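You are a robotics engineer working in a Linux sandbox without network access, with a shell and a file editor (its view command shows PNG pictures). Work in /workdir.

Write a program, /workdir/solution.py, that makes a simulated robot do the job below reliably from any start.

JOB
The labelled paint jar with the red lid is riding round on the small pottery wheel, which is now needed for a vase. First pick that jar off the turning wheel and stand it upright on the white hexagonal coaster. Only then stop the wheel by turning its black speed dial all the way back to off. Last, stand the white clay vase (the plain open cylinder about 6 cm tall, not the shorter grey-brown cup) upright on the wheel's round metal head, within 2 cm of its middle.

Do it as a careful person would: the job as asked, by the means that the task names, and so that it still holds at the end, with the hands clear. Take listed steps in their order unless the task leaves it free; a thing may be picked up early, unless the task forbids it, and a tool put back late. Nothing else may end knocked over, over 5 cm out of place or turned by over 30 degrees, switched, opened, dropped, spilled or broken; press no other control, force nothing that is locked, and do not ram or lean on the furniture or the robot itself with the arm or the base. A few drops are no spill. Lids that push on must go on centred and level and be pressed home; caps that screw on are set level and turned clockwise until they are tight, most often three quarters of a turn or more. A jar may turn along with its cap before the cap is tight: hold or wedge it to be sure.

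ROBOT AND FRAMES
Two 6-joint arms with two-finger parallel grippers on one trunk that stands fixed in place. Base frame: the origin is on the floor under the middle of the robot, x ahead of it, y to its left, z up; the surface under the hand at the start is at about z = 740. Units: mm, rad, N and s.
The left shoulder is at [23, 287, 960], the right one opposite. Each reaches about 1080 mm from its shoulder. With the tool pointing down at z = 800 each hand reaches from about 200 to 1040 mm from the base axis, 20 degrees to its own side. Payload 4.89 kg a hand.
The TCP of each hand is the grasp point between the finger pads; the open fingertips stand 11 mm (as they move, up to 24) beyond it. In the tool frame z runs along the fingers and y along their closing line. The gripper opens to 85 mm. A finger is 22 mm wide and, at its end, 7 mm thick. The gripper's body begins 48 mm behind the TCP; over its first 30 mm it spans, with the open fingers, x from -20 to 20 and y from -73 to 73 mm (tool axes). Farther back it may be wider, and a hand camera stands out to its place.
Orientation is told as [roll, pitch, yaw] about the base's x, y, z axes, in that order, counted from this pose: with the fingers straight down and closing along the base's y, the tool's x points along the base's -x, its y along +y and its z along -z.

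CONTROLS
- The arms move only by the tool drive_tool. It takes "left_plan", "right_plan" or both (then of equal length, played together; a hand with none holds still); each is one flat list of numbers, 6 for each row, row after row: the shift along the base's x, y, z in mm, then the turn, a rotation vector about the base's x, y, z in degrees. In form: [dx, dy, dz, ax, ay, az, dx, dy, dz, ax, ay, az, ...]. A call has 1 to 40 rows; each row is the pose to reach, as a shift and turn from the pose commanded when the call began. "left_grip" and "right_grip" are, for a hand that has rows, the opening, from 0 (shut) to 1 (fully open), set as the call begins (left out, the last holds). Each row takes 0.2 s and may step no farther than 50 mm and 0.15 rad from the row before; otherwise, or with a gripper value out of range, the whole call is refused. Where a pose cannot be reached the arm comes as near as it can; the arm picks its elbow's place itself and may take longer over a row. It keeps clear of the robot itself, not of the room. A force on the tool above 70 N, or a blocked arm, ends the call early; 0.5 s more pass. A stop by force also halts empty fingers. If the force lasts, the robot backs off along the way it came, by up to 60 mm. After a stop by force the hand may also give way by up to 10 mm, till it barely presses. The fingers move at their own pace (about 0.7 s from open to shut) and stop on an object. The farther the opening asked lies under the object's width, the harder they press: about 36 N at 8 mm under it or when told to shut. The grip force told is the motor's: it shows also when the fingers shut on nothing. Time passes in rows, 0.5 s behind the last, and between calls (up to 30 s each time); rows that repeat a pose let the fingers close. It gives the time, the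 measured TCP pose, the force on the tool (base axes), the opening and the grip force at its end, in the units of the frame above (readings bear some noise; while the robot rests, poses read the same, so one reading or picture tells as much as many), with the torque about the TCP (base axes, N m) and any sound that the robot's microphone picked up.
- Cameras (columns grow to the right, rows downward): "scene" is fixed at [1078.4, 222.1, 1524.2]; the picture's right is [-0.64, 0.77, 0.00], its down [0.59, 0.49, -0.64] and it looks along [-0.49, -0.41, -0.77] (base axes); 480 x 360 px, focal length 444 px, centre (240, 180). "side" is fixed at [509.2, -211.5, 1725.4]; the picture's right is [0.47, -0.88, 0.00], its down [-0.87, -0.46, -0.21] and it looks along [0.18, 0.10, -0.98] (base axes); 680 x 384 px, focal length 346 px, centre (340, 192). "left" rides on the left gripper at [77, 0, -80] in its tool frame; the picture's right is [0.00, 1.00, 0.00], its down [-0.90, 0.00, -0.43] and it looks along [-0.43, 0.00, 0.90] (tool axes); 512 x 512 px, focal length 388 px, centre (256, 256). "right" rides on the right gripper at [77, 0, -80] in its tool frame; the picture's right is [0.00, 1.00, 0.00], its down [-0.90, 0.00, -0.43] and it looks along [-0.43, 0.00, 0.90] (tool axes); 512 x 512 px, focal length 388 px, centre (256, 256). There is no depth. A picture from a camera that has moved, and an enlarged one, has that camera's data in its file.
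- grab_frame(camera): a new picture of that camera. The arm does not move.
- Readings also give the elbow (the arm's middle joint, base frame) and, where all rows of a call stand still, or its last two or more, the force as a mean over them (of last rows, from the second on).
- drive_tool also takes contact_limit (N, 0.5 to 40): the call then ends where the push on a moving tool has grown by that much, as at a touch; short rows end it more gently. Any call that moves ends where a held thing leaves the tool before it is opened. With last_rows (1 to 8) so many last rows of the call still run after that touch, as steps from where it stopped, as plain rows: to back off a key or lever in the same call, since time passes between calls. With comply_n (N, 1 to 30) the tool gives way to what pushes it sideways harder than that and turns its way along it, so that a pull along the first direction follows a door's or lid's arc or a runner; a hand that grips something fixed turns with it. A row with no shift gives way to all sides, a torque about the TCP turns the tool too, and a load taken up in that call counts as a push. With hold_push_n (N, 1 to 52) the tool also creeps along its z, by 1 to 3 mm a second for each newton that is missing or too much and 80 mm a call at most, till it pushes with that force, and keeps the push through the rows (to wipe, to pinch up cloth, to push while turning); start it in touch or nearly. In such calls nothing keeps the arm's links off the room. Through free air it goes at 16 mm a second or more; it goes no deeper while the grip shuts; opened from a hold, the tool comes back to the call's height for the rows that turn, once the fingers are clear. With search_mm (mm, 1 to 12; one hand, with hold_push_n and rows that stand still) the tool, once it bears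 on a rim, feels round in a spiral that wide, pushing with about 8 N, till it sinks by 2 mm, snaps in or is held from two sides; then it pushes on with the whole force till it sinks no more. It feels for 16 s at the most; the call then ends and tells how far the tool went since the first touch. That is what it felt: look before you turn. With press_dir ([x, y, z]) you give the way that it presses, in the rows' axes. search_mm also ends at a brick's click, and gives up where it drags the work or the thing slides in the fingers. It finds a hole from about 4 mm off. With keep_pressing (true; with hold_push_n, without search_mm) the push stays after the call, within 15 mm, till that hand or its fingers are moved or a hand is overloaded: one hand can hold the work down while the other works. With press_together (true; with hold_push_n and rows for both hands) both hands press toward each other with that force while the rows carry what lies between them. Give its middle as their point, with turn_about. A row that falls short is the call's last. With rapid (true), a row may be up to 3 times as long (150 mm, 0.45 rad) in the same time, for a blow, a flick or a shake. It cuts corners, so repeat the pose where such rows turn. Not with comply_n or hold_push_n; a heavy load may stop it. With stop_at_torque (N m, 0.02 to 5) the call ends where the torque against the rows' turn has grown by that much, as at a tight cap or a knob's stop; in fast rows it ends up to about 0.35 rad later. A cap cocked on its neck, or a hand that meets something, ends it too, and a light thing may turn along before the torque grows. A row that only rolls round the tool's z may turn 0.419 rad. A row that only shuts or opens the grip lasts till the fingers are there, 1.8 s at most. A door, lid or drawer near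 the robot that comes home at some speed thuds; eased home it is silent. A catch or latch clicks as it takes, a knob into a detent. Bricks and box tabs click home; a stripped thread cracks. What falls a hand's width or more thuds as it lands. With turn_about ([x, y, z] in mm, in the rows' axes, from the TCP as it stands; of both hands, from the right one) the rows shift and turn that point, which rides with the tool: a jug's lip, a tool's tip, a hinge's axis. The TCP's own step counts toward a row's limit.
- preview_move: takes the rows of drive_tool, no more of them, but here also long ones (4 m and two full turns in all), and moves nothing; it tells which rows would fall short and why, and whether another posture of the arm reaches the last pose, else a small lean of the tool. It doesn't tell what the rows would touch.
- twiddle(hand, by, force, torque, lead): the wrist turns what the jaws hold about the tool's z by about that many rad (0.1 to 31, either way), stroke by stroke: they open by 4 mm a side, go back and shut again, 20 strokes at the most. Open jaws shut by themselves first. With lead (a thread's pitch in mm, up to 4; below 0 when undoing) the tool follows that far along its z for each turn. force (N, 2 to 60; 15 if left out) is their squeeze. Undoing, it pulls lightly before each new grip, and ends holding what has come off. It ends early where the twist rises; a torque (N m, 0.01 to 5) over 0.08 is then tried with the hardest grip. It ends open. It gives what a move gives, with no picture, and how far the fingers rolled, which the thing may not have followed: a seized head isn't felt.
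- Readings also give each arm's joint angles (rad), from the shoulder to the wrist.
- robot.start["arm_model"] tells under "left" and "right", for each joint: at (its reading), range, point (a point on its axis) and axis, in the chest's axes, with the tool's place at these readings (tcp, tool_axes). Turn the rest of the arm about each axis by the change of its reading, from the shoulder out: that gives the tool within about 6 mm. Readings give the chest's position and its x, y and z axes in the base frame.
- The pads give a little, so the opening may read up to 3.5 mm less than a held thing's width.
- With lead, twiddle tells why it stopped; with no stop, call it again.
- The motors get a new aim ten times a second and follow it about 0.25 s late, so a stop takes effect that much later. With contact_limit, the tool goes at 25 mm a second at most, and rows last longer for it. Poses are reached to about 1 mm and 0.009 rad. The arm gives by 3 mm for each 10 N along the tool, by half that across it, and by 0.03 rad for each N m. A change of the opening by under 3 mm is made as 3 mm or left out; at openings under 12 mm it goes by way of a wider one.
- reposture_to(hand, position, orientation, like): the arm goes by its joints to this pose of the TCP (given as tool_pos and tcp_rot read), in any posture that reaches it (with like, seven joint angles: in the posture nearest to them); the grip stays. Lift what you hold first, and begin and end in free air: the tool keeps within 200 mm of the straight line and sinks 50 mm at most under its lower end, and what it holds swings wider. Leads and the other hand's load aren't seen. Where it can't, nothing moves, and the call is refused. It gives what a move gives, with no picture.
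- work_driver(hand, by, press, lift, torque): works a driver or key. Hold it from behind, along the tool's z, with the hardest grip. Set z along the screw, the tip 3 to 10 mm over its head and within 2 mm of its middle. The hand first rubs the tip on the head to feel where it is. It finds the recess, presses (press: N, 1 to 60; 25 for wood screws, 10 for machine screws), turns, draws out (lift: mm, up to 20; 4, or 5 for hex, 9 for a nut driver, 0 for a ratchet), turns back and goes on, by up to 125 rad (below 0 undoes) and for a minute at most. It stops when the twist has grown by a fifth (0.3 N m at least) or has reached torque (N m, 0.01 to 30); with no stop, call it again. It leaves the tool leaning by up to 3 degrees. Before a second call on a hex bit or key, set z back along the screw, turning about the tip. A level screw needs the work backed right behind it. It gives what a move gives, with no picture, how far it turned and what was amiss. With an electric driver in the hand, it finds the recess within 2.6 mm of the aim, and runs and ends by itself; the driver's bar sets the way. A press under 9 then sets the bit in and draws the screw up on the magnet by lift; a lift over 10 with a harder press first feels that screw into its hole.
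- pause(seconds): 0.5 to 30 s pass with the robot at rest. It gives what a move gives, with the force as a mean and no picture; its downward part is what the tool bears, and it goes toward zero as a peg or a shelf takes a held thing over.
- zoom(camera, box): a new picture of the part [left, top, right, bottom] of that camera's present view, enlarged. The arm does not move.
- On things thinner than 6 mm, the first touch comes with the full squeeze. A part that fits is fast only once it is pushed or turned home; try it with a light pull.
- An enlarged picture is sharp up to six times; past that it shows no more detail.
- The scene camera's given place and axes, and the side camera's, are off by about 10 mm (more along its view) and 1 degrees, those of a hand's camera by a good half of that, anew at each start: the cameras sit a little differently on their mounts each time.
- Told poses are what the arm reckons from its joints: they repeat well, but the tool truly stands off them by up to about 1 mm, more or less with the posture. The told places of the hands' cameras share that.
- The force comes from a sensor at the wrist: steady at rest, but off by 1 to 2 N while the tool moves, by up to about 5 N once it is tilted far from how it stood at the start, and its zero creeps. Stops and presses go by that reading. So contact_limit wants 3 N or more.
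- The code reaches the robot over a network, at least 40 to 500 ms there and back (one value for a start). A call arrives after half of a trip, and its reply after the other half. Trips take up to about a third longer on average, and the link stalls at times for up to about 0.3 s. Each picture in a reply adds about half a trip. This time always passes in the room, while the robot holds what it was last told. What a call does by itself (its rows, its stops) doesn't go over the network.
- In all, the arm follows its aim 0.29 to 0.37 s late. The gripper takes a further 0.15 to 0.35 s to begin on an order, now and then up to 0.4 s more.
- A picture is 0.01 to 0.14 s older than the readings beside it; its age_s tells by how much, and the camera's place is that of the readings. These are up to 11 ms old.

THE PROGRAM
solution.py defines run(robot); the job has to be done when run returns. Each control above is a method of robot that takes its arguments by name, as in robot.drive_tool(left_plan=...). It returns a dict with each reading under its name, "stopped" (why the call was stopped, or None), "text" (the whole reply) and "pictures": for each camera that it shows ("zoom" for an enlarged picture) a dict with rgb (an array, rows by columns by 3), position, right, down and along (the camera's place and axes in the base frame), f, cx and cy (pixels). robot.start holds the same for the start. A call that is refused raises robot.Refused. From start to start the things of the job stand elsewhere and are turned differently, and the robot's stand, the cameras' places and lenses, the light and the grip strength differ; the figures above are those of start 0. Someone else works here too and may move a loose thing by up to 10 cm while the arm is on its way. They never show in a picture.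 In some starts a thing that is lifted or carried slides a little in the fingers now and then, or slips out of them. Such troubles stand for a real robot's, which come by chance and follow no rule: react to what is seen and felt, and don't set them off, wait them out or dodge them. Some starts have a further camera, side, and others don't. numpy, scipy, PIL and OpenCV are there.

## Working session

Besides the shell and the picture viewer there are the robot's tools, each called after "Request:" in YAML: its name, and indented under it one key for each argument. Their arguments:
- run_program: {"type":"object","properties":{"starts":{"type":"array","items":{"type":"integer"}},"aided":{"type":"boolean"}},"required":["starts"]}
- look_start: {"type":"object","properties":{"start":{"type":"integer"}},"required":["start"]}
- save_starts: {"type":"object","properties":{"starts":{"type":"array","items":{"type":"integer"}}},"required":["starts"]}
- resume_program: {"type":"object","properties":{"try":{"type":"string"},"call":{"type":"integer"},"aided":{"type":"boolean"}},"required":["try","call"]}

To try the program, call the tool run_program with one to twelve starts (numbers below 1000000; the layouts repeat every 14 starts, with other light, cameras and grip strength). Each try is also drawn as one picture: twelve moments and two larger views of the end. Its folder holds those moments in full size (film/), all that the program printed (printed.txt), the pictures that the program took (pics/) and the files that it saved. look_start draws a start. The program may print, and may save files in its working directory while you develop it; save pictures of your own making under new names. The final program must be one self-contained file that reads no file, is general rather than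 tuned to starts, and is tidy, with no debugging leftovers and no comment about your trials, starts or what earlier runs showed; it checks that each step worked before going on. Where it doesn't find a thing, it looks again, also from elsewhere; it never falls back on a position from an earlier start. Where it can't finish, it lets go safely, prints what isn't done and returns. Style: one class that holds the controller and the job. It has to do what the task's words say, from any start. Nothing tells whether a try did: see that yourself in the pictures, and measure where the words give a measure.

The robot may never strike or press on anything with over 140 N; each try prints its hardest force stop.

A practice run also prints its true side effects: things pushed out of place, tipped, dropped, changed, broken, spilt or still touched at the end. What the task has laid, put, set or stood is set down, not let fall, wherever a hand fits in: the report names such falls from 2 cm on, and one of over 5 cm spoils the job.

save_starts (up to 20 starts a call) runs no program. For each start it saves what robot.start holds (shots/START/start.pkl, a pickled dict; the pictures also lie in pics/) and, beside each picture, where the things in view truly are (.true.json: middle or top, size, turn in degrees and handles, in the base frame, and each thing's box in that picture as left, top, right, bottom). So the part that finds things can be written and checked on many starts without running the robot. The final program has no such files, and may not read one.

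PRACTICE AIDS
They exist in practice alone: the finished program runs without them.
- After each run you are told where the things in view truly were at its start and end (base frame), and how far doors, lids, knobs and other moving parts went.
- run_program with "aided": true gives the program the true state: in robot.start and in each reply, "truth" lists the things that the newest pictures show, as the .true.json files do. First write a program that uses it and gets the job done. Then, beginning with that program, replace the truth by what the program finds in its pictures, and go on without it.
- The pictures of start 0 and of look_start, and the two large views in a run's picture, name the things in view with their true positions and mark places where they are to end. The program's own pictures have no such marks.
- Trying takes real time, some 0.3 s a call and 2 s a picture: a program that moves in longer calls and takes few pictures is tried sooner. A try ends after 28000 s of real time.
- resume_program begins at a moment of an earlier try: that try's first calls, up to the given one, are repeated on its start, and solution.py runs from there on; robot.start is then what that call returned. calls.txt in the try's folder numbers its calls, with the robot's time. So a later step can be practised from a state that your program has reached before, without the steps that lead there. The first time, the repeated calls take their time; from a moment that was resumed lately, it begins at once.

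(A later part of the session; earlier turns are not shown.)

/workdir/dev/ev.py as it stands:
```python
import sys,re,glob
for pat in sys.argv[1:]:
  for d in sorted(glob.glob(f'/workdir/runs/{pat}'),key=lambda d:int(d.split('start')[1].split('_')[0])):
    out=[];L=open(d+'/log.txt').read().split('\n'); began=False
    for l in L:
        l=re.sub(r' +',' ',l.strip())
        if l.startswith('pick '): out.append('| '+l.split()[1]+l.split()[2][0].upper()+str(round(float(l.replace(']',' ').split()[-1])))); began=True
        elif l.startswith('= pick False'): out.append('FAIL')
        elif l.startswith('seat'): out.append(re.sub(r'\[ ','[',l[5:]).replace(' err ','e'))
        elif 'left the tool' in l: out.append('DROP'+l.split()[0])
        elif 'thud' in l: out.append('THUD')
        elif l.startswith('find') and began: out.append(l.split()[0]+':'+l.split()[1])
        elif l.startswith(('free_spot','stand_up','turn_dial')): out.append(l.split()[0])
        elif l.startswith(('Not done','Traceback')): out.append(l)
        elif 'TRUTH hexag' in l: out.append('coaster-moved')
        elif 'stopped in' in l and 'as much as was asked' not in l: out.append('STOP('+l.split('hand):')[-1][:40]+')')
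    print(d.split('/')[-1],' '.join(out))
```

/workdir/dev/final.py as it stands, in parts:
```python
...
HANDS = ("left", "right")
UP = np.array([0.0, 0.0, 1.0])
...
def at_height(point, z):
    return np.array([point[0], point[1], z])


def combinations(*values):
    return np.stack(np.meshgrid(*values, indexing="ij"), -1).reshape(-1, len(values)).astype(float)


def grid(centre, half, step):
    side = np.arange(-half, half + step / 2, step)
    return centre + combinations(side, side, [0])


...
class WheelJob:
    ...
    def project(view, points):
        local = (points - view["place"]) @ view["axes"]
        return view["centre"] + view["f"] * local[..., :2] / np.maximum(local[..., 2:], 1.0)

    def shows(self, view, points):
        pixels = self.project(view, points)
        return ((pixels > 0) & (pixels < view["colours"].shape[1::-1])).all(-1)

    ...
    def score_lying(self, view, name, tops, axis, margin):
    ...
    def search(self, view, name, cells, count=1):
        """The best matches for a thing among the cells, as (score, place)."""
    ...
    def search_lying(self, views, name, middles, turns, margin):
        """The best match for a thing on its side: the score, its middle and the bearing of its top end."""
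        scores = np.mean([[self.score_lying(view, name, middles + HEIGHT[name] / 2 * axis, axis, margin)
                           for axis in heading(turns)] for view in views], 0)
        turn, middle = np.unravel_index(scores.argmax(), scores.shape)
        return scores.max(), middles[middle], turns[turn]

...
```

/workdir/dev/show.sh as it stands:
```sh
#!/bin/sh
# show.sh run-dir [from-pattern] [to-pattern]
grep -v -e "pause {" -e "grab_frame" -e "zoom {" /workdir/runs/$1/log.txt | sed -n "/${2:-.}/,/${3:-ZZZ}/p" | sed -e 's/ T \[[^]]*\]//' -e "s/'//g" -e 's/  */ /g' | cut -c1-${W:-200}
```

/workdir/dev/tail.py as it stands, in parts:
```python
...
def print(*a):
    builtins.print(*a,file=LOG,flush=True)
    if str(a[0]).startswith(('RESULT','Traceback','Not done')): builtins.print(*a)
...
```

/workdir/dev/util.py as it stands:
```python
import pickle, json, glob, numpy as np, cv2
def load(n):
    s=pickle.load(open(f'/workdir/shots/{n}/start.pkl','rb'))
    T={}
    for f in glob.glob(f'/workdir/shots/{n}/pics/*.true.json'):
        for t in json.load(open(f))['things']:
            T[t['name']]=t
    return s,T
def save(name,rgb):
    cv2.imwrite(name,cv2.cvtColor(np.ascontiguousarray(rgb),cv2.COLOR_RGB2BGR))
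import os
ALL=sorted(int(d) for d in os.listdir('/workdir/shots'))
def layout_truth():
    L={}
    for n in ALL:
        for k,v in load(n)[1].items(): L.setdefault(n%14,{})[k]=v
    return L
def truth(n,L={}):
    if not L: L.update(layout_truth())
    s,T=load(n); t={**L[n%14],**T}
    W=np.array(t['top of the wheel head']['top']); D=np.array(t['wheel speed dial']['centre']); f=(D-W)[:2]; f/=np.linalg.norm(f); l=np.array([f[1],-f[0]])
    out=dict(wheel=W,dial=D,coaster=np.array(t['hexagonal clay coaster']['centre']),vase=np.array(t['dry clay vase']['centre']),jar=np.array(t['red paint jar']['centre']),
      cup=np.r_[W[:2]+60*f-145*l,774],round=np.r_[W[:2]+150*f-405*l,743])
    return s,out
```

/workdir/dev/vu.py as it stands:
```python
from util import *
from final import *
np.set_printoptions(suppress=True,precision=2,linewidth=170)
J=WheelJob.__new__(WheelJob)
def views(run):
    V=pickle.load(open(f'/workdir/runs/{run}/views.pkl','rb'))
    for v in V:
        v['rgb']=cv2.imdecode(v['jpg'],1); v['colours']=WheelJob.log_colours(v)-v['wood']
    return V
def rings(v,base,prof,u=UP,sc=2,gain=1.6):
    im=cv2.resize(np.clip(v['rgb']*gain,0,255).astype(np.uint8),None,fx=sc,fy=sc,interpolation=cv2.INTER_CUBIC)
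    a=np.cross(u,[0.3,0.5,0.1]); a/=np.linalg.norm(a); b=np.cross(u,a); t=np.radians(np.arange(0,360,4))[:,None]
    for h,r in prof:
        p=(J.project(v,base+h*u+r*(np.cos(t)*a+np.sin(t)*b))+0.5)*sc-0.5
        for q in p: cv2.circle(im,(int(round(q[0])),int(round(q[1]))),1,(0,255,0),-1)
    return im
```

Request:
run_program:
  starts: [41,31,32,33,34,35,36]
  aided: true

```text
start 41: the program ran to its end; ended at 280 s after 99 calls; force stops 0; side effects: none; picture: runs/019_start41/film.png
truly, at the start (base frame, mm): red paint jar middle [1055.0, -71.0, 872.0], turned 60.0 degrees; hexagonal clay coaster middle [796.0, 164.0, 743.0], turned -31.0 degrees; wheel speed dial middle [972.0, -10.0, 794.0], turned to 60.0 degrees (shut 0.0, open 120.0); dry clay vase middle [970.0, 272.0, 771.0], turned 11.0 degrees; top of the wheel head top [1047.0, -85.0, 842.0], turned 70.0 degrees; lump of soft clay middle [569.0, -378.0, 766.0]; round clay coaster middle [654.0, -265.0, 743.0], turned -135.0 degrees; clay roller middle [626.0, -442.0, 765.0], turned -135.0 degrees; canvas board middle [583.0, -399.0, 746.0], turned -135.0 degrees; unpainted clay star middle [794.0, -264.0, 752.0], turned -135.0 degrees; water bowl middle [785.0, -452.0, 768.0], turned -135.0 degrees; damp clay bowl middle [843.0, -206.0, 762.0], turned -135.0 degrees; ware board middle [813.0, -170.0, 744.0], turned -135.0 degrees; water sprayer trigger middle [1014.0, -286.0, 920.0], turned to -0.0 degrees (shut 0.0, open 20.0); water jug middle [926.0, -368.0, 812.0], turned 115.0 degrees; wooden modelling spatula middle [706.0, -517.0, 742.0], turned -45.0 degrees
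truly, at the end (base frame, mm): red paint jar middle [793.0, 162.0, 777.0], turned -101.0 degrees; hexagonal clay coaster middle [796.0, 164.0, 743.0], turned -31.0 degrees; wheel speed dial middle [972.0, -10.0, 794.0], turned to 0.0 degrees (shut 0.0, open 120.0); dry clay vase middle [1046.0, -83.0, 873.0], turned -5.0 degrees; top of the wheel head top [1047.0, -85.0, 842.0], turned -160.0 degrees; lump of soft clay middle [569.0, -378.0, 766.0]; clay roller middle [626.0, -442.0, 765.0], turned -135.0 degrees; canvas board middle [583.0, -399.0, 746.0], turned -135.0 degrees; sanding sponge middle [329.0, -651.0, 753.0]; emery cloth middle [453.0, -665.0, 743.0], its own corners [[437.0, -611.0, 755.0], [355.0, -631.0, 744.0], [527.0, -757.0, 745.0], [536.0, -700.0, 740.0]], 100% lying open; pink sponge middle [555.0, -647.0, 756.0]; care card middle [640.0, -583.0, 740.0], its own corners [[570.0, -560.0, 740.0], [653.0, -656.0, 740.0], [710.0, -606.0, 740.0], [627.0, -510.0, 740.0]], 100% lying open
truly, parts that move: wheel speed dial turns from 0 (shut) to 120 (open) degrees: 60 at the start, -0 to 60 on the way, 0 at the end; water sprayer trigger turns from 0 (shut) to 20 (open) degrees: -0 at the start, -0 to -0 on the way, -0 at the end; kitchen scale tare button slides from 0 (shut) to 2 (open) mm: -0 at the start, -0 to -0 on the way, -0 at the end; wheel head turns from 0 (shut) to 180 (open) degrees: 9212.3 at the start, 9212.3 to 55054.9 on the way, 55054.8 at the end; top drawer slides from 0 (shut) to 304 (open) mm: 0 at the start, 0 to 0 on the way, 0 at the end; power knob turns from 0 (shut) to 70 (open) degrees: 0 at the start, 0 to 0 on the way, 0 at the end; heat dial turns from 0 (shut) to 120 (open) degrees: 0 at the start, 0 to 0 on the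 way, 0 at the end

start 31: the program ran to its end; ended at 204 s after 78 calls; force stops 0; side effects: none; picture: runs/019_start31/film.png
truly, at the start (base frame, mm): red paint jar middle [971.0, 1.0, 872.0], turned 111.0 degrees; hexagonal clay coaster middle [792.0, 136.0, 743.0], turned 89.0 degrees; wheel speed dial middle [902.0, 60.0, 794.0], turned to 60.0 degrees (shut 0.0, open 120.0); dry clay vase middle [910.0, 416.0, 771.0], turned -16.0 degrees; top of the wheel head top [976.0, -14.0, 842.0], turned 121.0 degrees; unpainted clay star middle [723.0, -193.0, 752.0], turned -135.0 degrees; round clay coaster middle [583.0, -195.0, 743.0], turned -135.0 degrees; lump of soft clay middle [498.0, -308.0, 766.0]; clay roller middle [555.0, -371.0, 765.0], turned -135.0 degrees; water sprayer trigger middle [944.0, -215.0, 920.0], turned to -0.0 degrees (shut 0.0, open 20.0); water bowl middle [714.0, -382.0, 768.0], turned -135.0 degrees; water jug middle [856.0, -297.0, 812.0], turned 115.0 degrees; canvas board middle [513.0, -329.0, 746.0], turned -135.0 degrees; damp clay bowl middle [772.0, -135.0, 762.0], turned -135.0 degrees; ware board middle [742.0, -99.0, 744.0], turned -135.0 degrees; wooden modelling spatula middle [635.0, -447.0, 742.0], turned -45.0 degrees
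truly, at the end (base frame, mm): red paint jar middle [788.0, 134.0, 777.0], turned -14.0 degrees; hexagonal clay coaster middle [792.0, 136.0, 743.0], turned 89.0 degrees; wheel speed dial middle [902.0, 60.0, 794.0], turned to 0.0 degrees (shut 0.0, open 120.0); dry clay vase middle [975.0, -13.0, 873.0], turned -39.0 degrees; top of the wheel head top [976.0, -14.0, 842.0], turned -52.0 degrees; pink sponge middle [484.0, -576.0, 756.0]; emery cloth middle [383.0, -594.0, 743.0], its own corners [[366.0, -541.0, 755.0], [284.0, -561.0, 744.0], [456.0, -686.0, 745.0], [466.0, -629.0, 740.0]], 100% lying open; clay roller middle [555.0, -371.0, 765.0], turned -135.0 degrees; lump of soft clay middle [498.0, -308.0, 766.0]; care card middle [569.0, -513.0, 740.0], its own corners [[499.0, -490.0, 740.0], [582.0, -585.0, 740.0], [640.0, -536.0, 740.0], [556.0, -440.0, 740.0]], 100% lying open; canvas board middle [513.0, -329.0, 746.0], turned -135.0 degrees; sanding sponge middle [258.0, -580.0, 753.0]; rubber stamp middle [566.0, -643.0, 777.0], turned -125.0 degrees; wooden modelling spatula middle [635.0, -447.0, 742.0], turned -45.0 degrees; clay chiminea middle [248.0, -693.0, 792.0], turned -151.0 degrees; art brush middle [775.0, -554.0, 866.0], turned -117.0 degrees
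truly, parts that move: wheel speed dial turns from 0 (shut) to 120 (open) degrees: 60 at the start, -0 to 60 on the way, 0 at the end; water sprayer trigger turns from 0 (shut) to 20 (open) degrees: -0 at the start, -0 to -0 on the way, -0 at the end; kitchen scale tare button slides from 0 (shut) to 2 (open) mm: -0 at the start, -0 to -0 on the way, -0 at the end; wheel head turns from 0 (shut) to 180 (open) degrees: 6915.5 at the start, 6915.5 to 53722.9 on the way, 53722.9 at the end; top drawer slides from 0 (shut) to 304 (open) mm: 0 at the start, 0 to 0 on the way, 0 at the end

start 32: the program ran to its end; ended at 216 s after 81 calls; force stops 0; side effects: none; picture: runs/019_start32/film.png
truly, at the start (base frame, mm): red paint jar middle [982.0, -99.0, 872.0], turned -66.0 degrees; hexagonal clay coaster middle [761.0, 221.0, 743.0], turned -162.0 degrees; wheel speed dial middle [902.0, -11.0, 794.0], turned to 60.0 degrees (shut 0.0, open 120.0); dry clay vase middle [703.0, 82.0, 771.0], turned -149.0 degrees; top of the wheel head top [976.0, -85.0, 842.0], turned -56.0 degrees; lump of soft clay middle [498.0, -379.0, 766.0]; round clay coaster middle [583.0, -266.0, 743.0], turned -135.0 degrees; canvas board middle [513.0, -400.0, 746.0], turned -135.0 degrees; clay roller middle [555.0, -442.0, 765.0], turned -135.0 degrees; unpainted clay star middle [723.0, -264.0, 752.0], turned -135.0 degrees; ware board middle [742.0, -170.0, 744.0], turned -135.0 degrees; damp clay bowl middle [772.0, -206.0, 762.0], turned -135.0 degrees; water bowl middle [714.0, -453.0, 768.0], turned -135.0 degrees; damp clay tile middle [762.0, -90.0, 752.0], turned -135.0 degrees; wooden modelling spatula middle [635.0, -518.0, 742.0], turned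 -45.0 degrees
truly, at the end (base frame, mm): red paint jar middle [760.0, 220.0, 777.0], turned 118.0 degrees; hexagonal clay coaster middle [761.0, 221.0, 743.0], turned -162.0 degrees; wheel speed dial middle [902.0, -11.0, 794.0], turned to 0.0 degrees (shut 0.0, open 120.0); dry clay vase middle [975.0, -85.0, 873.0], turned -166.0 degrees; top of the wheel head top [976.0, -85.0, 842.0], turned -160.0 degrees; lump of soft clay middle [498.0, -379.0, 766.0]; clay roller middle [555.0, -442.0, 765.0], turned -135.0 degrees; canvas board middle [513.0, -400.0, 746.0], turned -135.0 degrees; pink sponge middle [484.0, -647.0, 756.0]; care card middle [569.0, -583.0, 740.0], its own corners [[499.0, -560.0, 740.0], [582.0, -656.0, 740.0], [640.0, -606.0, 740.0], [556.0, -511.0, 740.0]], 100% lying open; emery cloth middle [383.0, -665.0, 743.0], its own corners [[366.0, -612.0, 755.0], [284.0, -631.0, 744.0], [456.0, -757.0, 745.0], [465.0, -700.0, 740.0]], 100% lying open; sanding sponge middle [258.0, -651.0, 753.0]; wooden modelling spatula middle [635.0, -518.0, 742.0], turned -45.0 degrees; rubber stamp middle [566.0, -714.0, 777.0], turned -125.0 degrees; art brush middle [775.0, -624.0, 866.0], turned -117.0 degrees; round clay coaster middle [583.0, -266.0, 743.0], turned -135.0 degrees
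truly, parts that move: wheel speed dial turns from 0 (shut) to 120 (open) degrees: 60 at the start, -0 to 60.3 on the way, 0 at the end; wheel head turns from 0 (shut) to 180 (open) degrees: 5871.5 at the start, 5871.5 to 54334.7 on the way, 54334.7 at the end; kitchen scale tare button slides from 0 (shut) to 2 (open) mm: -0 at the start, -0 to -0 on the way, -0 at the end; water sprayer trigger turns from 0 (shut) to 20 (open) degrees: -0 at the start, -0 to -0 on the way, -0 at the end; top drawer slides from 0 (shut) to 304 (open) mm: 0 at the start, 0 to 0 on the way, 0 at the end; second drawer slides from 0 (shut) to 304 (open) mm: 0 at the start, 0 to 0 on the way, 0 at the end

start 33: the program ran to its end; ended at 336 s after 150 calls; force stops 0; side effects: red paint tipped; red paint was dropped, not set down; picture: runs/019_start33/film.png
truly, at the start (base frame, mm): red paint jar middle [746.0, 595.0, 872.0], turned 105.0 degrees; hexagonal clay coaster middle [370.0, 382.0, 743.0], turned 152.0 degrees; wheel speed dial middle [645.0, 580.0, 794.0], turned to 60.0 degrees (shut 0.0, open 120.0); dry clay vase middle [319.0, 619.0, 771.0], turned -59.0 degrees; top of the wheel head top [750.0, 580.0, 842.0], turned 115.0 degrees; damp clay tile middle [603.0, 425.0, 752.0], turned -90.0 degrees; red paint jar lid middle [746.0, 595.0, 899.0], turned 105.0 degrees; kitchen scale tare button middle [584.0, 735.0, 759.0], slid to -0.0 (shut 0.0, open 2.0); damp clay cup middle [690.0, 435.0, 774.0], turned -90.0 degrees; wheel head middle [750.0, 580.0, 838.0], turned to 2725.1 degrees (shut 0.0, open 180.0); lump of soft clay middle [620.0, 34.0, 766.0]; ware board middle [645.0, 355.0, 744.0], turned -90.0 degrees; mini pottery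 wheel middle [721.0, 580.0, 787.0], turned -90.0 degrees; round clay coaster middle [600.0, 175.0, 743.0], turned -90.0 degrees; damp clay bowl middle [692.0, 350.0, 762.0], turned -90.0 degrees; canvas board middle [645.0, 30.0, 746.0], turned -90.0 degrees
truly, at the end (base frame, mm): red paint jar middle [491.0, 523.0, 773.0], turned 126.0 degrees; hexagonal clay coaster middle [370.0, 382.0, 743.0], turned 152.0 degrees; wheel speed dial middle [645.0, 580.0, 794.0], turned to 60.0 degrees (shut 0.0, open 120.0); dry clay vase middle [319.0, 619.0, 771.0], turned -59.0 degrees; top of the wheel head top [750.0, 580.0, 842.0], turned -86.0 degrees; red paint jar lid middle [491.0, 523.0, 746.0], turned 126.0 degrees; damp clay tile middle [603.0, 425.0, 752.0], turned -90.0 degrees; damp clay cup middle [690.0, 435.0, 774.0], turned -90.0 degrees; clay pinch bowl middle [667.0, -488.0, 751.0], turned -90.0 degrees; clay stopper middle [661.0, -527.0, 748.0], turned -90.0 degrees; wheel head middle [750.0, 580.0, 838.0], turned to 123843.5 degrees (shut 0.0, open 180.0); ware board middle [645.0, 355.0, 744.0], turned -90.0 degrees; sanding sponge middle [643.0, -328.0, 753.0]; clay chiminea middle [715.0, -415.0, 792.0], turned -106.0 degrees; clay ball middle [673.0, -615.0, 749.0], turned -90.0 degrees; damp clay bowl middle [692.0, 350.0, 762.0], turned -90.0 degrees
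truly, parts that move: wheel speed dial turns from 0 (shut) to 120 (open) degrees: 60 at the start, 60 to 60 on the way, 60 at the end; kitchen scale tare button slides from 0 (shut) to 2 (open) mm: -0 at the start, -0 to -0 on the way, -0 at the end; wheel head turns from 0 (shut) to 180 (open) degrees: 2725.1 at the start, 2725.1 to 123844 on the way, 123844 at the end; water sprayer trigger turns from 0 (shut) to 20 (open) degrees: -0 at the start, -0 to -0 on the way, -0 at the end; heat dial turns from 0 (shut) to 120 (open) degrees: 0 at the start, 0 to 0 on the way, 0 at the end; ink pad lid turns from 0 (shut) to 180 (open) degrees: 180 at the start, 180 to 180 on the way, 180 at the end
Not done: standing the jar on the coaster, stopping the wheel, standing the vase on the wheel, the last check of the jar (the jar was not found).

start 34: the program ran to its end; ended at 200 s after 77 calls; force stops 0; side effects: none; picture: runs/019_start34/film.png
truly, at the start (base frame, mm): red paint jar middle [695.0, 645.0, 872.0], turned 109.0 degrees; hexagonal clay coaster middle [377.0, 395.0, 743.0], turned -98.0 degrees; wheel speed dial middle [595.0, 630.0, 794.0], turned to 60.0 degrees (shut 0.0, open 120.0); dry clay vase middle [499.0, 606.0, 771.0], turned -168.0 degrees; top of the wheel head top [700.0, 630.0, 842.0], turned 119.0 degrees; damp clay tile middle [553.0, 475.0, 752.0], turned -90.0 degrees; lump of soft clay middle [570.0, 84.0, 766.0]; red paint jar lid middle [695.0, 645.0, 899.0], turned 109.0 degrees; damp clay cup middle [640.0, 485.0, 774.0], turned -90.0 degrees; ware board middle [595.0, 405.0, 744.0], turned -90.0 degrees; canvas board middle [595.0, 80.0, 746.0], turned -90.0 degrees; clay roller middle [655.0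, 80.0, 765.0], turned -90.0 degrees; wheel head middle [700.0, 630.0, 838.0], turned to 2728.7 degrees (shut 0.0, open 180.0); damp clay bowl middle [642.0, 400.0, 762.0], turned -90.0 degrees; kitchen scale tare button middle [534.0, 785.0, 759.0], slid to -0.0 (shut 0.0, open 2.0); mini pottery wheel middle [671.0, 630.0, 787.0], turned -90.0 degrees
truly, at the end (base frame, mm): red paint jar middle [375.0, 391.0, 777.0], turned -20.0 degrees; hexagonal clay coaster middle [377.0, 395.0, 743.0], turned -98.0 degrees; wheel speed dial middle [595.0, 630.0, 794.0], turned to 0.0 degrees (shut 0.0, open 120.0); dry clay vase middle [700.0, 630.0, 873.0], turned -163.0 degrees; top of the wheel head top [700.0, 630.0, 842.0], turned -58.0 degrees; red paint jar lid middle [375.0, 391.0, 804.0], turned -20.0 degrees; damp clay tile middle [553.0, 475.0, 752.0], turned -90.0 degrees; damp clay cup middle [640.0, 485.0, 774.0], turned -90.0 degrees; clay stopper middle [611.0, -477.0, 748.0], turned -90.0 degrees; ware board middle [595.0, 405.0, 744.0], turned -90.0 degrees; clay pinch bowl middle [617.0, -438.0, 751.0], turned -90.0 degrees; wheel head middle [700.0, 630.0, 838.0], turned to 52592.2 degrees (shut 0.0, open 180.0); damp clay bowl middle [642.0, 400.0, 762.0], turned -90.0 degrees; clay ball middle [623.0, -565.0, 749.0], turned -90.0 degrees; clay ball middle [631.0, -560.0, 749.0], turned -90.0 degrees; clay chiminea middle [665.0, -365.0, 792.0], turned -106.0 degrees
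truly, parts that move: wheel speed dial turns from 0 (shut) to 120 (open) degrees: 60 at the start, -0 to 60 on the way, 0 at the end; wheel head turns from 0 (shut) to 180 (open) degrees: 2728.7 at the start, 2728.7 to 52592.3 on the way, 52592.2 at the end; kitchen scale tare button slides from 0 (shut) to 2 (open) mm: -0 at the start, -0 to -0 on the way, -0 at the end; water sprayer trigger turns from 0 (shut) to 20 (open) degrees: -0 at the start, -0 to -0 on the way, -0 at the end; heat dial turns from 0 (shut) to 120 (open) degrees: 0 at the start, 0 to 0 on the way, 0 at the end

start 35: the program ran to its end; ended at 221 s after 79 calls; force stops 0; side effects: none; picture: runs/019_start35/film.png
truly, at the start (base frame, mm): red paint jar middle [991.0, -80.0, 872.0], turned 17.0 degrees; hexagonal clay coaster middle [723.0, 256.0, 743.0], turned 64.0 degrees; wheel speed dial middle [902.0, -10.0, 794.0], turned to 60.0 degrees (shut 0.0, open 120.0); dry clay vase middle [900.0, 406.0, 771.0], turned -169.0 degrees; top of the wheel head top [976.0, -85.0, 842.0], turned 27.0 degrees; round clay coaster middle [583.0, -265.0, 743.0], turned -135.0 degrees; ware board middle [742.0, -170.0, 744.0], turned -135.0 degrees; unpainted clay star middle [723.0, -264.0, 752.0], turned -135.0 degrees; damp clay tile middle [762.0, -90.0, 752.0], turned -135.0 degrees; lump of soft clay middle [498.0, -378.0, 766.0]; damp clay bowl middle [772.0, -206.0, 762.0], turned -135.0 degrees; damp clay cup middle [831.0, -144.0, 774.0], turned -135.0 degrees; canvas board middle [513.0, -399.0, 746.0], turned -135.0 degrees; clay roller middle [555.0, -442.0, 765.0], turned -135.0 degrees
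truly, at the end (base frame, mm): red paint jar middle [720.0, 255.0, 777.0], turned -124.0 degrees; hexagonal clay coaster middle [723.0, 256.0, 743.0], turned 64.0 degrees; wheel speed dial middle [902.0, -10.0, 794.0], turned to 0.0 degrees (shut 0.0, open 120.0); dry clay vase middle [974.0, -84.0, 873.0], turned 167.0 degrees; top of the wheel head top [976.0, -85.0, 842.0], turned 12.0 degrees; lump of soft clay middle [498.0, -378.0, 766.0]; clay roller middle [555.0, -442.0, 765.0], turned -135.0 degrees; canvas board middle [513.0, -399.0, 746.0], turned -135.0 degrees; pink sponge middle [484.0, -647.0, 756.0]; care card middle [569.0, -583.0, 740.0], its own corners [[499.0, -560.0, 740.0], [582.0, -656.0, 740.0], [640.0, -606.0, 740.0], [556.0, -510.0, 740.0]], 100% lying open; emery cloth middle [383.0, -665.0, 743.0], its own corners [[366.0, -612.0, 755.0], [284.0, -631.0, 744.0], [456.0, -757.0, 745.0], [466.0, -700.0, 740.0]], 100% lying open; sanding sponge middle [258.0, -651.0, 753.0]; wooden modelling spatula middle [635.0, -517.0, 742.0], turned -45.0 degrees; rubber stamp middle [566.0, -714.0, 777.0], turned -125.0 degrees; art brush middle [775.0, -624.0, 866.0], turned -117.0 degrees; round clay coaster middle [583.0, -265.0, 743.0], turned -135.0 degrees
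truly, parts that move: wheel speed dial turns from 0 (shut) to 120 (open) degrees: 60 at the start, -0 to 60.3 on the way, 0 at the end; kitchen scale tare button slides from 0 (shut) to 2 (open) mm: -0 at the start, -0 to -0 on the way, -0 at the end; wheel head turns from 0 (shut) to 180 (open) degrees: 13010.3 at the start, 13010.3 to 58827.5 on the way, 58827.1 at the end; water sprayer trigger turns from 0 (shut) to 20 (open) degrees: -0 at the start, -0 to -0 on the way, -0 at the end

start 36: the program ran to its end; ended at 207 s after 79 calls; force stops 0; side effects: none; picture: runs/019_start36/film.png
truly, at the start (base frame, mm): red paint jar middle [992.0, -85.0, 872.0], turned -1.0 degrees; hexagonal clay coaster middle [681.0, 84.0, 743.0], turned -57.0 degrees; wheel speed dial middle [902.0, -10.0, 794.0], turned to 60.0 degrees (shut 0.0, open 120.0); dry clay vase middle [847.0, 362.0, 771.0], turned -58.0 degrees; top of the wheel head top [976.0, -85.0, 842.0], turned 9.0 degrees; round clay coaster middle [583.0, -265.0, 743.0], turned -135.0 degrees; unpainted clay star middle [723.0, -264.0, 752.0], turned -135.0 degrees; damp clay bowl middle [772.0, -206.0, 762.0], turned -135.0 degrees; ware board middle [742.0, -170.0, 744.0], turned -135.0 degrees; water sprayer trigger middle [944.0, -286.0, 920.0], turned to -0.0 degrees (shut 0.0, open 20.0); lump of soft clay middle [498.0, -378.0, 766.0]; damp clay cup middle [831.0, -144.0, 774.0], turned -135.0 degrees; damp clay tile middle [762.0, -90.0, 752.0], turned -135.0 degrees; clay roller middle [555.0, -442.0, 765.0], turned -135.0 degrees; water jug middle [856.0, -368.0, 812.0], turned 115.0 degrees; canvas board middle [513.0, -399.0, 746.0], turned -135.0 degrees
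truly, at the end (base frame, mm): red paint jar middle [678.0, 82.0, 777.0], turned 51.0 degrees; hexagonal clay coaster middle [681.0, 84.0, 743.0], turned -57.0 degrees; wheel speed dial middle [902.0, -10.0, 794.0], turned to 0.0 degrees (shut 0.0, open 120.0); dry clay vase middle [977.0, -86.0, 873.0], turned -90.0 degrees; top of the wheel head top [976.0, -85.0, 842.0], turned -66.0 degrees; lump of soft clay middle [498.0, -378.0, 766.0]; clay roller middle [555.0, -442.0, 765.0], turned -135.0 degrees; canvas board middle [513.0, -399.0, 746.0], turned -135.0 degrees; pink sponge middle [484.0, -647.0, 756.0]; care card middle [569.0, -583.0, 740.0], its own corners [[499.0, -560.0, 740.0], [582.0, -656.0, 740.0], [640.0, -606.0, 740.0], [556.0, -510.0, 740.0]], 100% lying open; emery cloth middle [383.0, -665.0, 743.0], its own corners [[366.0, -612.0, 755.0], [284.0, -631.0, 744.0], [456.0, -757.0, 745.0], [466.0, -700.0, 740.0]], 100% lying open; sanding sponge middle [258.0, -651.0, 753.0]; wooden modelling spatula middle [635.0, -517.0, 742.0], turned -45.0 degrees; rubber stamp middle [566.0, -714.0, 777.0], turned -125.0 degrees; art brush middle [775.0, -624.0, 866.0], turned -117.0 degrees; round clay coaster middle [583.0, -265.0, 743.0], turned -135.0 degrees
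truly, parts that move: wheel speed dial turns from 0 (shut) to 120 (open) degrees: 60 at the start, -0 to 60 on the way, 0 at the end; water sprayer trigger turns from 0 (shut) to 20 (open) degrees: -0 at the start, -0 to -0 on the way, -0 at the end; kitchen scale tare button slides from 0 (shut) to 2 (open) mm: -0 at the start, -0 to -0 on the way, -0 at the end; wheel head turns from 0 (shut) to 180 (open) degrees: 10414.7 at the start, 10414.7 to 55508.5 on the way, 55508.5 at the end
```

```bash
cd /workdir; python dev/ev.py '019_*' | cut -c1-200; W=200 sh dev/show.sh 019_start33 "^pick jar" "^find_lying" | head -40; grep -A14 "^find_lying" runs/019_start33/log.txt | grep -v -e pause -e grab | head -24 | sed 's/  */ /g' | cut -c1-160
```

```text
019_start31 | jarR40 [6.5 27. ]e[2.4 -1.8] turn_dial | vaseL35
019_start32 | jarR40 [15.5 28.2]e[0.3 -1.4] turn_dial | vaseR22
019_start33 | jarL40 DROP#32 find_lying:jar find_lying:jar find_lying:jar find_lying:jar find_lying:jar find_lying:jar find_lying:jar find_lying:jar find_lying:jar find_lying:jar find_lying:jar find_l
019_start34 | jarL40 [2.5 27.9]e[3. -0.9] turn_dial | vaseL0
019_start35 | jarR40 [-6.2 27.7]e[1.6 -1.7] turn_dial | vaseL45
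019_start36 | jarR40 [17.7 27.8]e[1.8 -1.4] turn_dial | vaseL45
019_start41 | jarR42 [-9. 22.8]e[2.1 -1.9] turn_dial free_spot | vaseL8 | vaseR42
pick jar left [750.9 580.1 876.4 24. 40. ]
 #21 t=45.3 l rows=12 {left_grip: 1.0} -> [714.4 563.5 946.5 24. 39.9] F [ 0.3 -0.3 0.8] open 85.2 0.1 
 search wheel z 842 [(0.8, [751.3, 580.5]), (0.61, [750.6, 576.4])] err [1.3 0.5]
 #24 t=51.5 l rows=19 {contact_limit: 8, left_grip: 0.93} -> [696. 556. 876.4 23.9 40.4] F [ 0.2 -0.4 0.5] open 79.2 0.1 
 #25 t=60.1 l rows=39 {contact_limit: 8} -> [706. 560.6 876.2 23.9 40.4] F [-0.1 -0.7 0.9] open 79.2 0.0 
 #26 t=68.8 l rows=39 {contact_limit: 8} -> [717.7 565.3 876.3 24. 39.9] F [-0.3 -0.4 0.9] open 79.2 0.0 
 #27 t=77.3 l rows=39 {contact_limit: 8} -> [727.6 570.2 875.7 24. 39.9] F [ 0. -0.6 0.8] open 79.2 0.0 
 TRUTH orbit 13.3
 #28 t=85.7 l rows=38 {contact_limit: 8} -> [738. 574.1 876.6 24. 39.9] F [ 0. -0.7 0.7] open 79.2 0.0 
 TRUTH orbit 12.0
 #29 t=94.1 l rows=38 {contact_limit: 8} -> [748.2 578.9 876.2 24. 39.9] F [-0.2 -0.5 0.7] open 79.2 0.1 
 TRUTH orbit 12.0
 #30 t=96.1 l rows=3 {left_grip: 0.0} -> [748.1 578.8 876.5 24. 39.9] F [-0.2 -1. 0.8] open 53.6 26.8 
 TRUTH orbit 6.3
 #31 t=98.6 l rows=5 {} -> [748.2 578.8 906.9 23.9 39.9] F [ 0.3 -0.9 3.1] open 50.4 25.9 
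 TRUTH orbit 6.3
 = pick True
set_down jar [369.8 382.2 781.4 63.5 40. ]
 #32 t=100.9 l rows=19 {} -> [582.3 492.6 923.7 41.3 39.9] F [ 0.4 -0.2 1. ] open 20.0 2.2 stopped in row 8 (left hand): the held thing left the tool 
 TRUTH red paint jar [504. 525. 774.] tilt 179 now None
let_go
 #33 t=103.3 l rows=3 {left_grip: 1.0} -> [582.3 492.5 923.9 41.3 39.9] F [ 0.1 -0.5 1. ] open 85.2 0.1 
 TRUTH red paint jar [491. 523. 773.] tilt 180 now None
 #34 t=105.9 l rows=9 {} -> [552.3 466.3 993.6 41.3 39.9] F [ 0.6 -0.2 0.7] open 85.2 0.0 
 #35 t=108.9 l rows=11 {left_grip: 1.0} -> [597.2 498.5 959.8 22.6 -5.9] F [-0.4 0.1 -0.2] open 85.2 0.1 
 search jar z 803 [(0.48, [496.5, 513.2]), (0.22, [519.3, 486.1])] err [ 5.5 -9.8]
find_lying jar [582.3 492.6 803.4]
find_lying jar [582.3 492.6 803.4]
 lying jar 1 0.54 [478.3 528.6 771. ] 330 err [-12.7 5.6 -2. ]
 #38 t=114.3 l rows=6 {'left_grip': 1.0} -> [ 583.4 493.5 1030.3 22.6 -5.9] F [-0.1 0.6 -0.1] T [-0.06, 0.0, 0.01] open 85.2 0.0 
 search jar z 803 [(0.5, [493.1, 514.0]), (0.17, [518.0, 486.0])] err [ 2.1 -9. ]
find_lying jar [582.3 492.6 803.4]
 lying jar 1 0.55 [478.3 532.6 771. ] 330 err [-12.7 9.6 -2. ]
park left
 #41 t=120.4 l rows=10 {'left_grip': 1.0} -> [ 420.2 479.8 1089.6 0.1 -0.2] F [ 0.2 0.1 -0.4] T [0.0, 0.03, 0.01] open 85.2 0.2 
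 search jar z 803 [(0.54, [496.0, 487.4]), (0.25, [861.4, 605.1]), (0.25, [508.5, 439.7])] err [ 5. -35.6]
 search jar z 803 [(0.56, [489.0, 499.0]), (0.47, [658.1, -260.5]), (0.35, [1099.2, 54.1])] err [ -2. -24.]
 #46 t=127.0 l rows=9 {'left_grip': 1.0} -> [ 490.5 499.6 1030.4 28.2 -5.8] F [-0.2 0.3 -0.2] T [-0.04, -0.02, 0.02] open 85.2 0.1 
 search jar z 803 [(0.66, [483.5, 516.1]), (0.2, [461.8, 485.1])] err [-7.5 -6.9]
find_lying jar [489. 499. 803.4]
 lying jar 1 0.52 [469. 531. 771.] 345 err [-22. 8. -2.]
 #49 t=135.1 l rows=21 {'left_grip': 1.0} -> [ 620.6 -229.6 1030.5 -40. 5.9] F [-0.5 0.2 0.1] T [-0.04, -0.06, 0.01] open 85.2 0.0 
 search jar z 803 [(0.42, [653.8, -252.9]), (0.39, [734.1, -233.9])] err [ 162.8 -775.9]
find_lying jar [ 658.1 -260.5 803.4]
 lying jar 1 0.66 [ 622.1 -240.5 771. ] 345 err [ 131.1 -763.5 -2. ]
 #52 t=140.7 l rows=8 {'left_grip': 1.0} -> [ 497.9 -207.4 1000. -15.2 21.8] F [ 0. -0.1 0. ] T [-0.02, 0.0, 0.04] open 85.2 0.1 
 #55 t=146.4 l rows=17 {'left_grip': 1.0} -> [ 695.8 -134.6 1000.1 -124.9 22. ] F [-1. 0.3 -0.8] T [-0.06, -0.1, 0.05] open 85.2 0.1 
 search jar z 803 [(0.4, [621.4, -252.0]), (0.25, [615.8, -220.0])] err [ 130.4 -775. ]
 search jar z 803 [(0.19, [608.4, -245.1]), (0.19, [609.6, -202.3])] err [ 117.4 -768.1]
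 lying jar 2 0.45 [ 642.1 -240.5 767. ] 345 err [ 151.1 -763.5 -6. ]
 #58 t=151.7 l rows=14 {'left_grip': 1.0} -> [ 382.4 -369.9 1029.7 -58.4 3.9] F [-0.2 6.1 -0.6] T [-0.62, -0.01, 0.16] open 85.2 0.2 
```

```bash
cd /workdir; cat > dev/lifts.py <<'EOF'
import re,glob,sys
for d in sorted(sum((glob.glob(f'runs/{p}') for p in sys.argv[1:]),[])):
    try: L=[re.sub(r' +',' ',l.strip()) for l in open(d+'/log.txt')]
    except: continue
    ev=None
    for i,l in enumerate(L+['let_go']):
        m=re.match(r'#(\d+) t=([\d.]+) . rows=(\d+) (\{.*\}) -> \[(.*?)\] F \[(.*?)\] T \[.*?\] open ([\d.]+) ([\d.]+)(.*)',l)
        if m:
            z=float(m[5].split()[2]); o=float(m[7]); fz=float(m[6].split()[2])
            if "grip': 0.0" in m[4] and o>30: ev=[f"{d[5:]} #{m[1]} o{o} f{m[8]} Fz{fz:+.1f}"]; z0=z; odd=False; o0=o; tz=None
            elif ev is not None:
                ev.append(f"| {z-z0:+.0f} o{o} Fz{fz:+.1f}"+(' LEFT r'+re.search(r'row (\d+)',m[9])[1]+'/'+m[3] if 'left the tool' in m[9] else '')); odd|=abs(o-o0)>1; zc=z
        elif ev is not None and len(ev)>1 and (m:=re.match(r'TRUTH (red paint jar|dry clay vase) \[(.*?)\] tilt (\d+)',l)):
            rel=float(m[2].split()[2])-zc; ev.append(f'({rel:.0f},t{m[3]})'); odd|=rel<-16
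        elif l.startswith('let_go') and ev:
            if odd: print(' '.join(ev)[:230])
            ev=None
EOF
python dev/lifts.py '008_*' '009_*' '012_*' '018_*' '019_*'
```

```text
008_start0 #46 o52.5 f35.6 Fz-1.2 | +31 o50.8 Fz-2.0 (-37,t1) | +69 o50.8 Fz-1.9 (-38,t1) | +247 o50.8 Fz-2.4 (-37,t1) | +31 o50.8 Fz+0.4 (-37,t0) | +31 o50.8 Fz-0.2
008_start0 #66 o52.1 f35.7 Fz-0.8 | +30 o52.1 Fz-3.1 (-7,t0) | +126 o0.0 Fz-0.9 LEFT r7/11 (-143,t90)
008_start13 #27 o53.2 f43.6 Fz+0.8 | +29 o50.0 Fz-0.5 (-30,t1) | -25 o50.0 Fz+0.1 (-29,t1) | +151 o50.0 Fz-0.4 (-30,t1) | -66 o50.0 Fz-0.3 (-29,t1) | -72 o50.0 Fz+1.2 (-30,t1)
009_start10 #60 o46.5 f30.9 Fz+1.5 | +30 o46.5 Fz-0.7 (-10,t0) | +172 o46.0 Fz-0.6 (-18,t2) | +125 o46.0 Fz+0.5 (-19,t2) | +112 o46.0 Fz+1.6 (-19,t2)
009_start4 #27 o53.5 f43.0 Fz+0.3 | +30 o53.5 Fz-0.9 (-6,t0) | +42 o0.0 Fz+0.1 LEFT r9/17 (-149,t2)
009_start7 #93 o46.5 f22.0 Fz-0.8 | +30 o45.6 Fz-1.7 | +69 o45.6 Fz-1.5 (-39,t1) | +44 o45.3 Fz-1.5 (-37,t1) | +28 o45.3 Fz-0.5 (-37,t1)
009_start8 #43 o52.8 f30.0 Fz+0.4 | +30 o52.8 Fz-2.2 (-6,t1) | +127 o0.0 Fz+0.5 LEFT r7/10 (-133,t1)
009_start8 #107 o52.0 f29.8 Fz+0.6 | +30 o50.4 Fz-0.6 (-36,t1) | +70 o50.4 Fz-0.7 (-36,t1) | +42 o50.4 Fz-0.2 (-36,t0) | +30 o50.4 Fz+1.2 (-36,t1)
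012_start18 #27 o52.8 f38.9 Fz+2.5 | +30 o52.8 Fz-1.1 (-7,t1) | +46 o52.8 Fz-1.4 (-7,t0) | -69 o50.4 Fz+18.3 (17,t97) | -69 o50.4 Fz+1.6
018_start29 #32 o53.6 f33.6 Fz-0.4 | +30 o50.4 Fz-1.6 (-29,t0) | -45 o50.4 Fz-0.6 (-29,t0) | -60 o50.4 Fz-0.6 (-29,t0) | -71 o50.4 Fz+1.3 (-29,t0)
018_start30 #67 o45.9 f44.8 Fz+0.7 | +30 o45.9 Fz-0.8 (-9,t0) | +153 o45.6 Fz-0.1 (-22,t2) | +116 o45.6 Fz+2.3 (-22,t2) | +116 o45.6 Fz+1.1
018_start41 #32 o52.4 f37.8 Fz-2.5 | +30 o51.7 Fz-3.2 (-25,t9) | -45 o51.7 Fz-1.4 (-26,t8) | +81 o52.1 Fz-2.4 (-24,t8) | +152 o52.1 Fz-2.4 (-25,t8) | +152 o52.1 Fz-2.5 (-25,t8) | +152 o52.1 Fz-2.1 (-25,t8) | +152 o52.1 Fz-2.8 (-25
019_start33 #30 o53.6 f26.8 Fz+0.8 | +30 o50.4 Fz+3.1 | +47 o20.0 Fz+1.0 LEFT r8/19 (-150,t179)
019_start41 #31 o52.8 f38.0 Fz-1.0 | +29 o52.8 Fz-2.8 (-5,t0) | -45 o51.7 Fz-1.6 (-10,t2) | -77 o51.7 Fz-2.0 (-10,t2) | -91 o51.7 Fz-0.2 (-9,t2)
```

```bash
cd /workdir/dev; cat > t_m.py <<'EOF'
from vu import *
c=np.array([491,523,773.]); ims=[]
for v in views('019_start33'):
    if v['n']<34 or v['camera'] not in HANDS or not J.shows(v,c): continue
    s=v['place']-c; d=np.linalg.norm(s); p=J.project(v,c); h=int(60*v['f']/d)
    im=cv2.getRectSubPix(np.clip(v['rgb']*1.3,0,255).astype(np.uint8),(2*h,2*h),(float(p[0]),float(p[1]))); im=cv2.resize(im,(240,240))
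    mid=at_height(c,740+31.7); cells=mid+combinations(*[np.arange(-6,7,2)]*3)
    sc=[J.score_lying(v,'jar',cells+31.7*a,a,4).max() for a in (-UP,UP)]; sl=J.search_lying([v],'jar',grid(mid,28,4),np.arange(0,360,15.),4)[0]
    cv2.putText(im,f"{np.degrees(np.arccos(s[2]/d)):.0f} d{sc[0]:.2f} u{sc[1]:.2f} l{sl:.2f}",(3,16),0,0.55,(0,255,0),2); ims.append(im)
ims=ims[:8]; ims+=[np.zeros_like(ims[0])]*(8-len(ims))
save('m.png',np.vstack([np.hstack(ims[:4]),np.hstack(ims[4:])]))
EOF
python t_m.py
```

```text
(no output)
```

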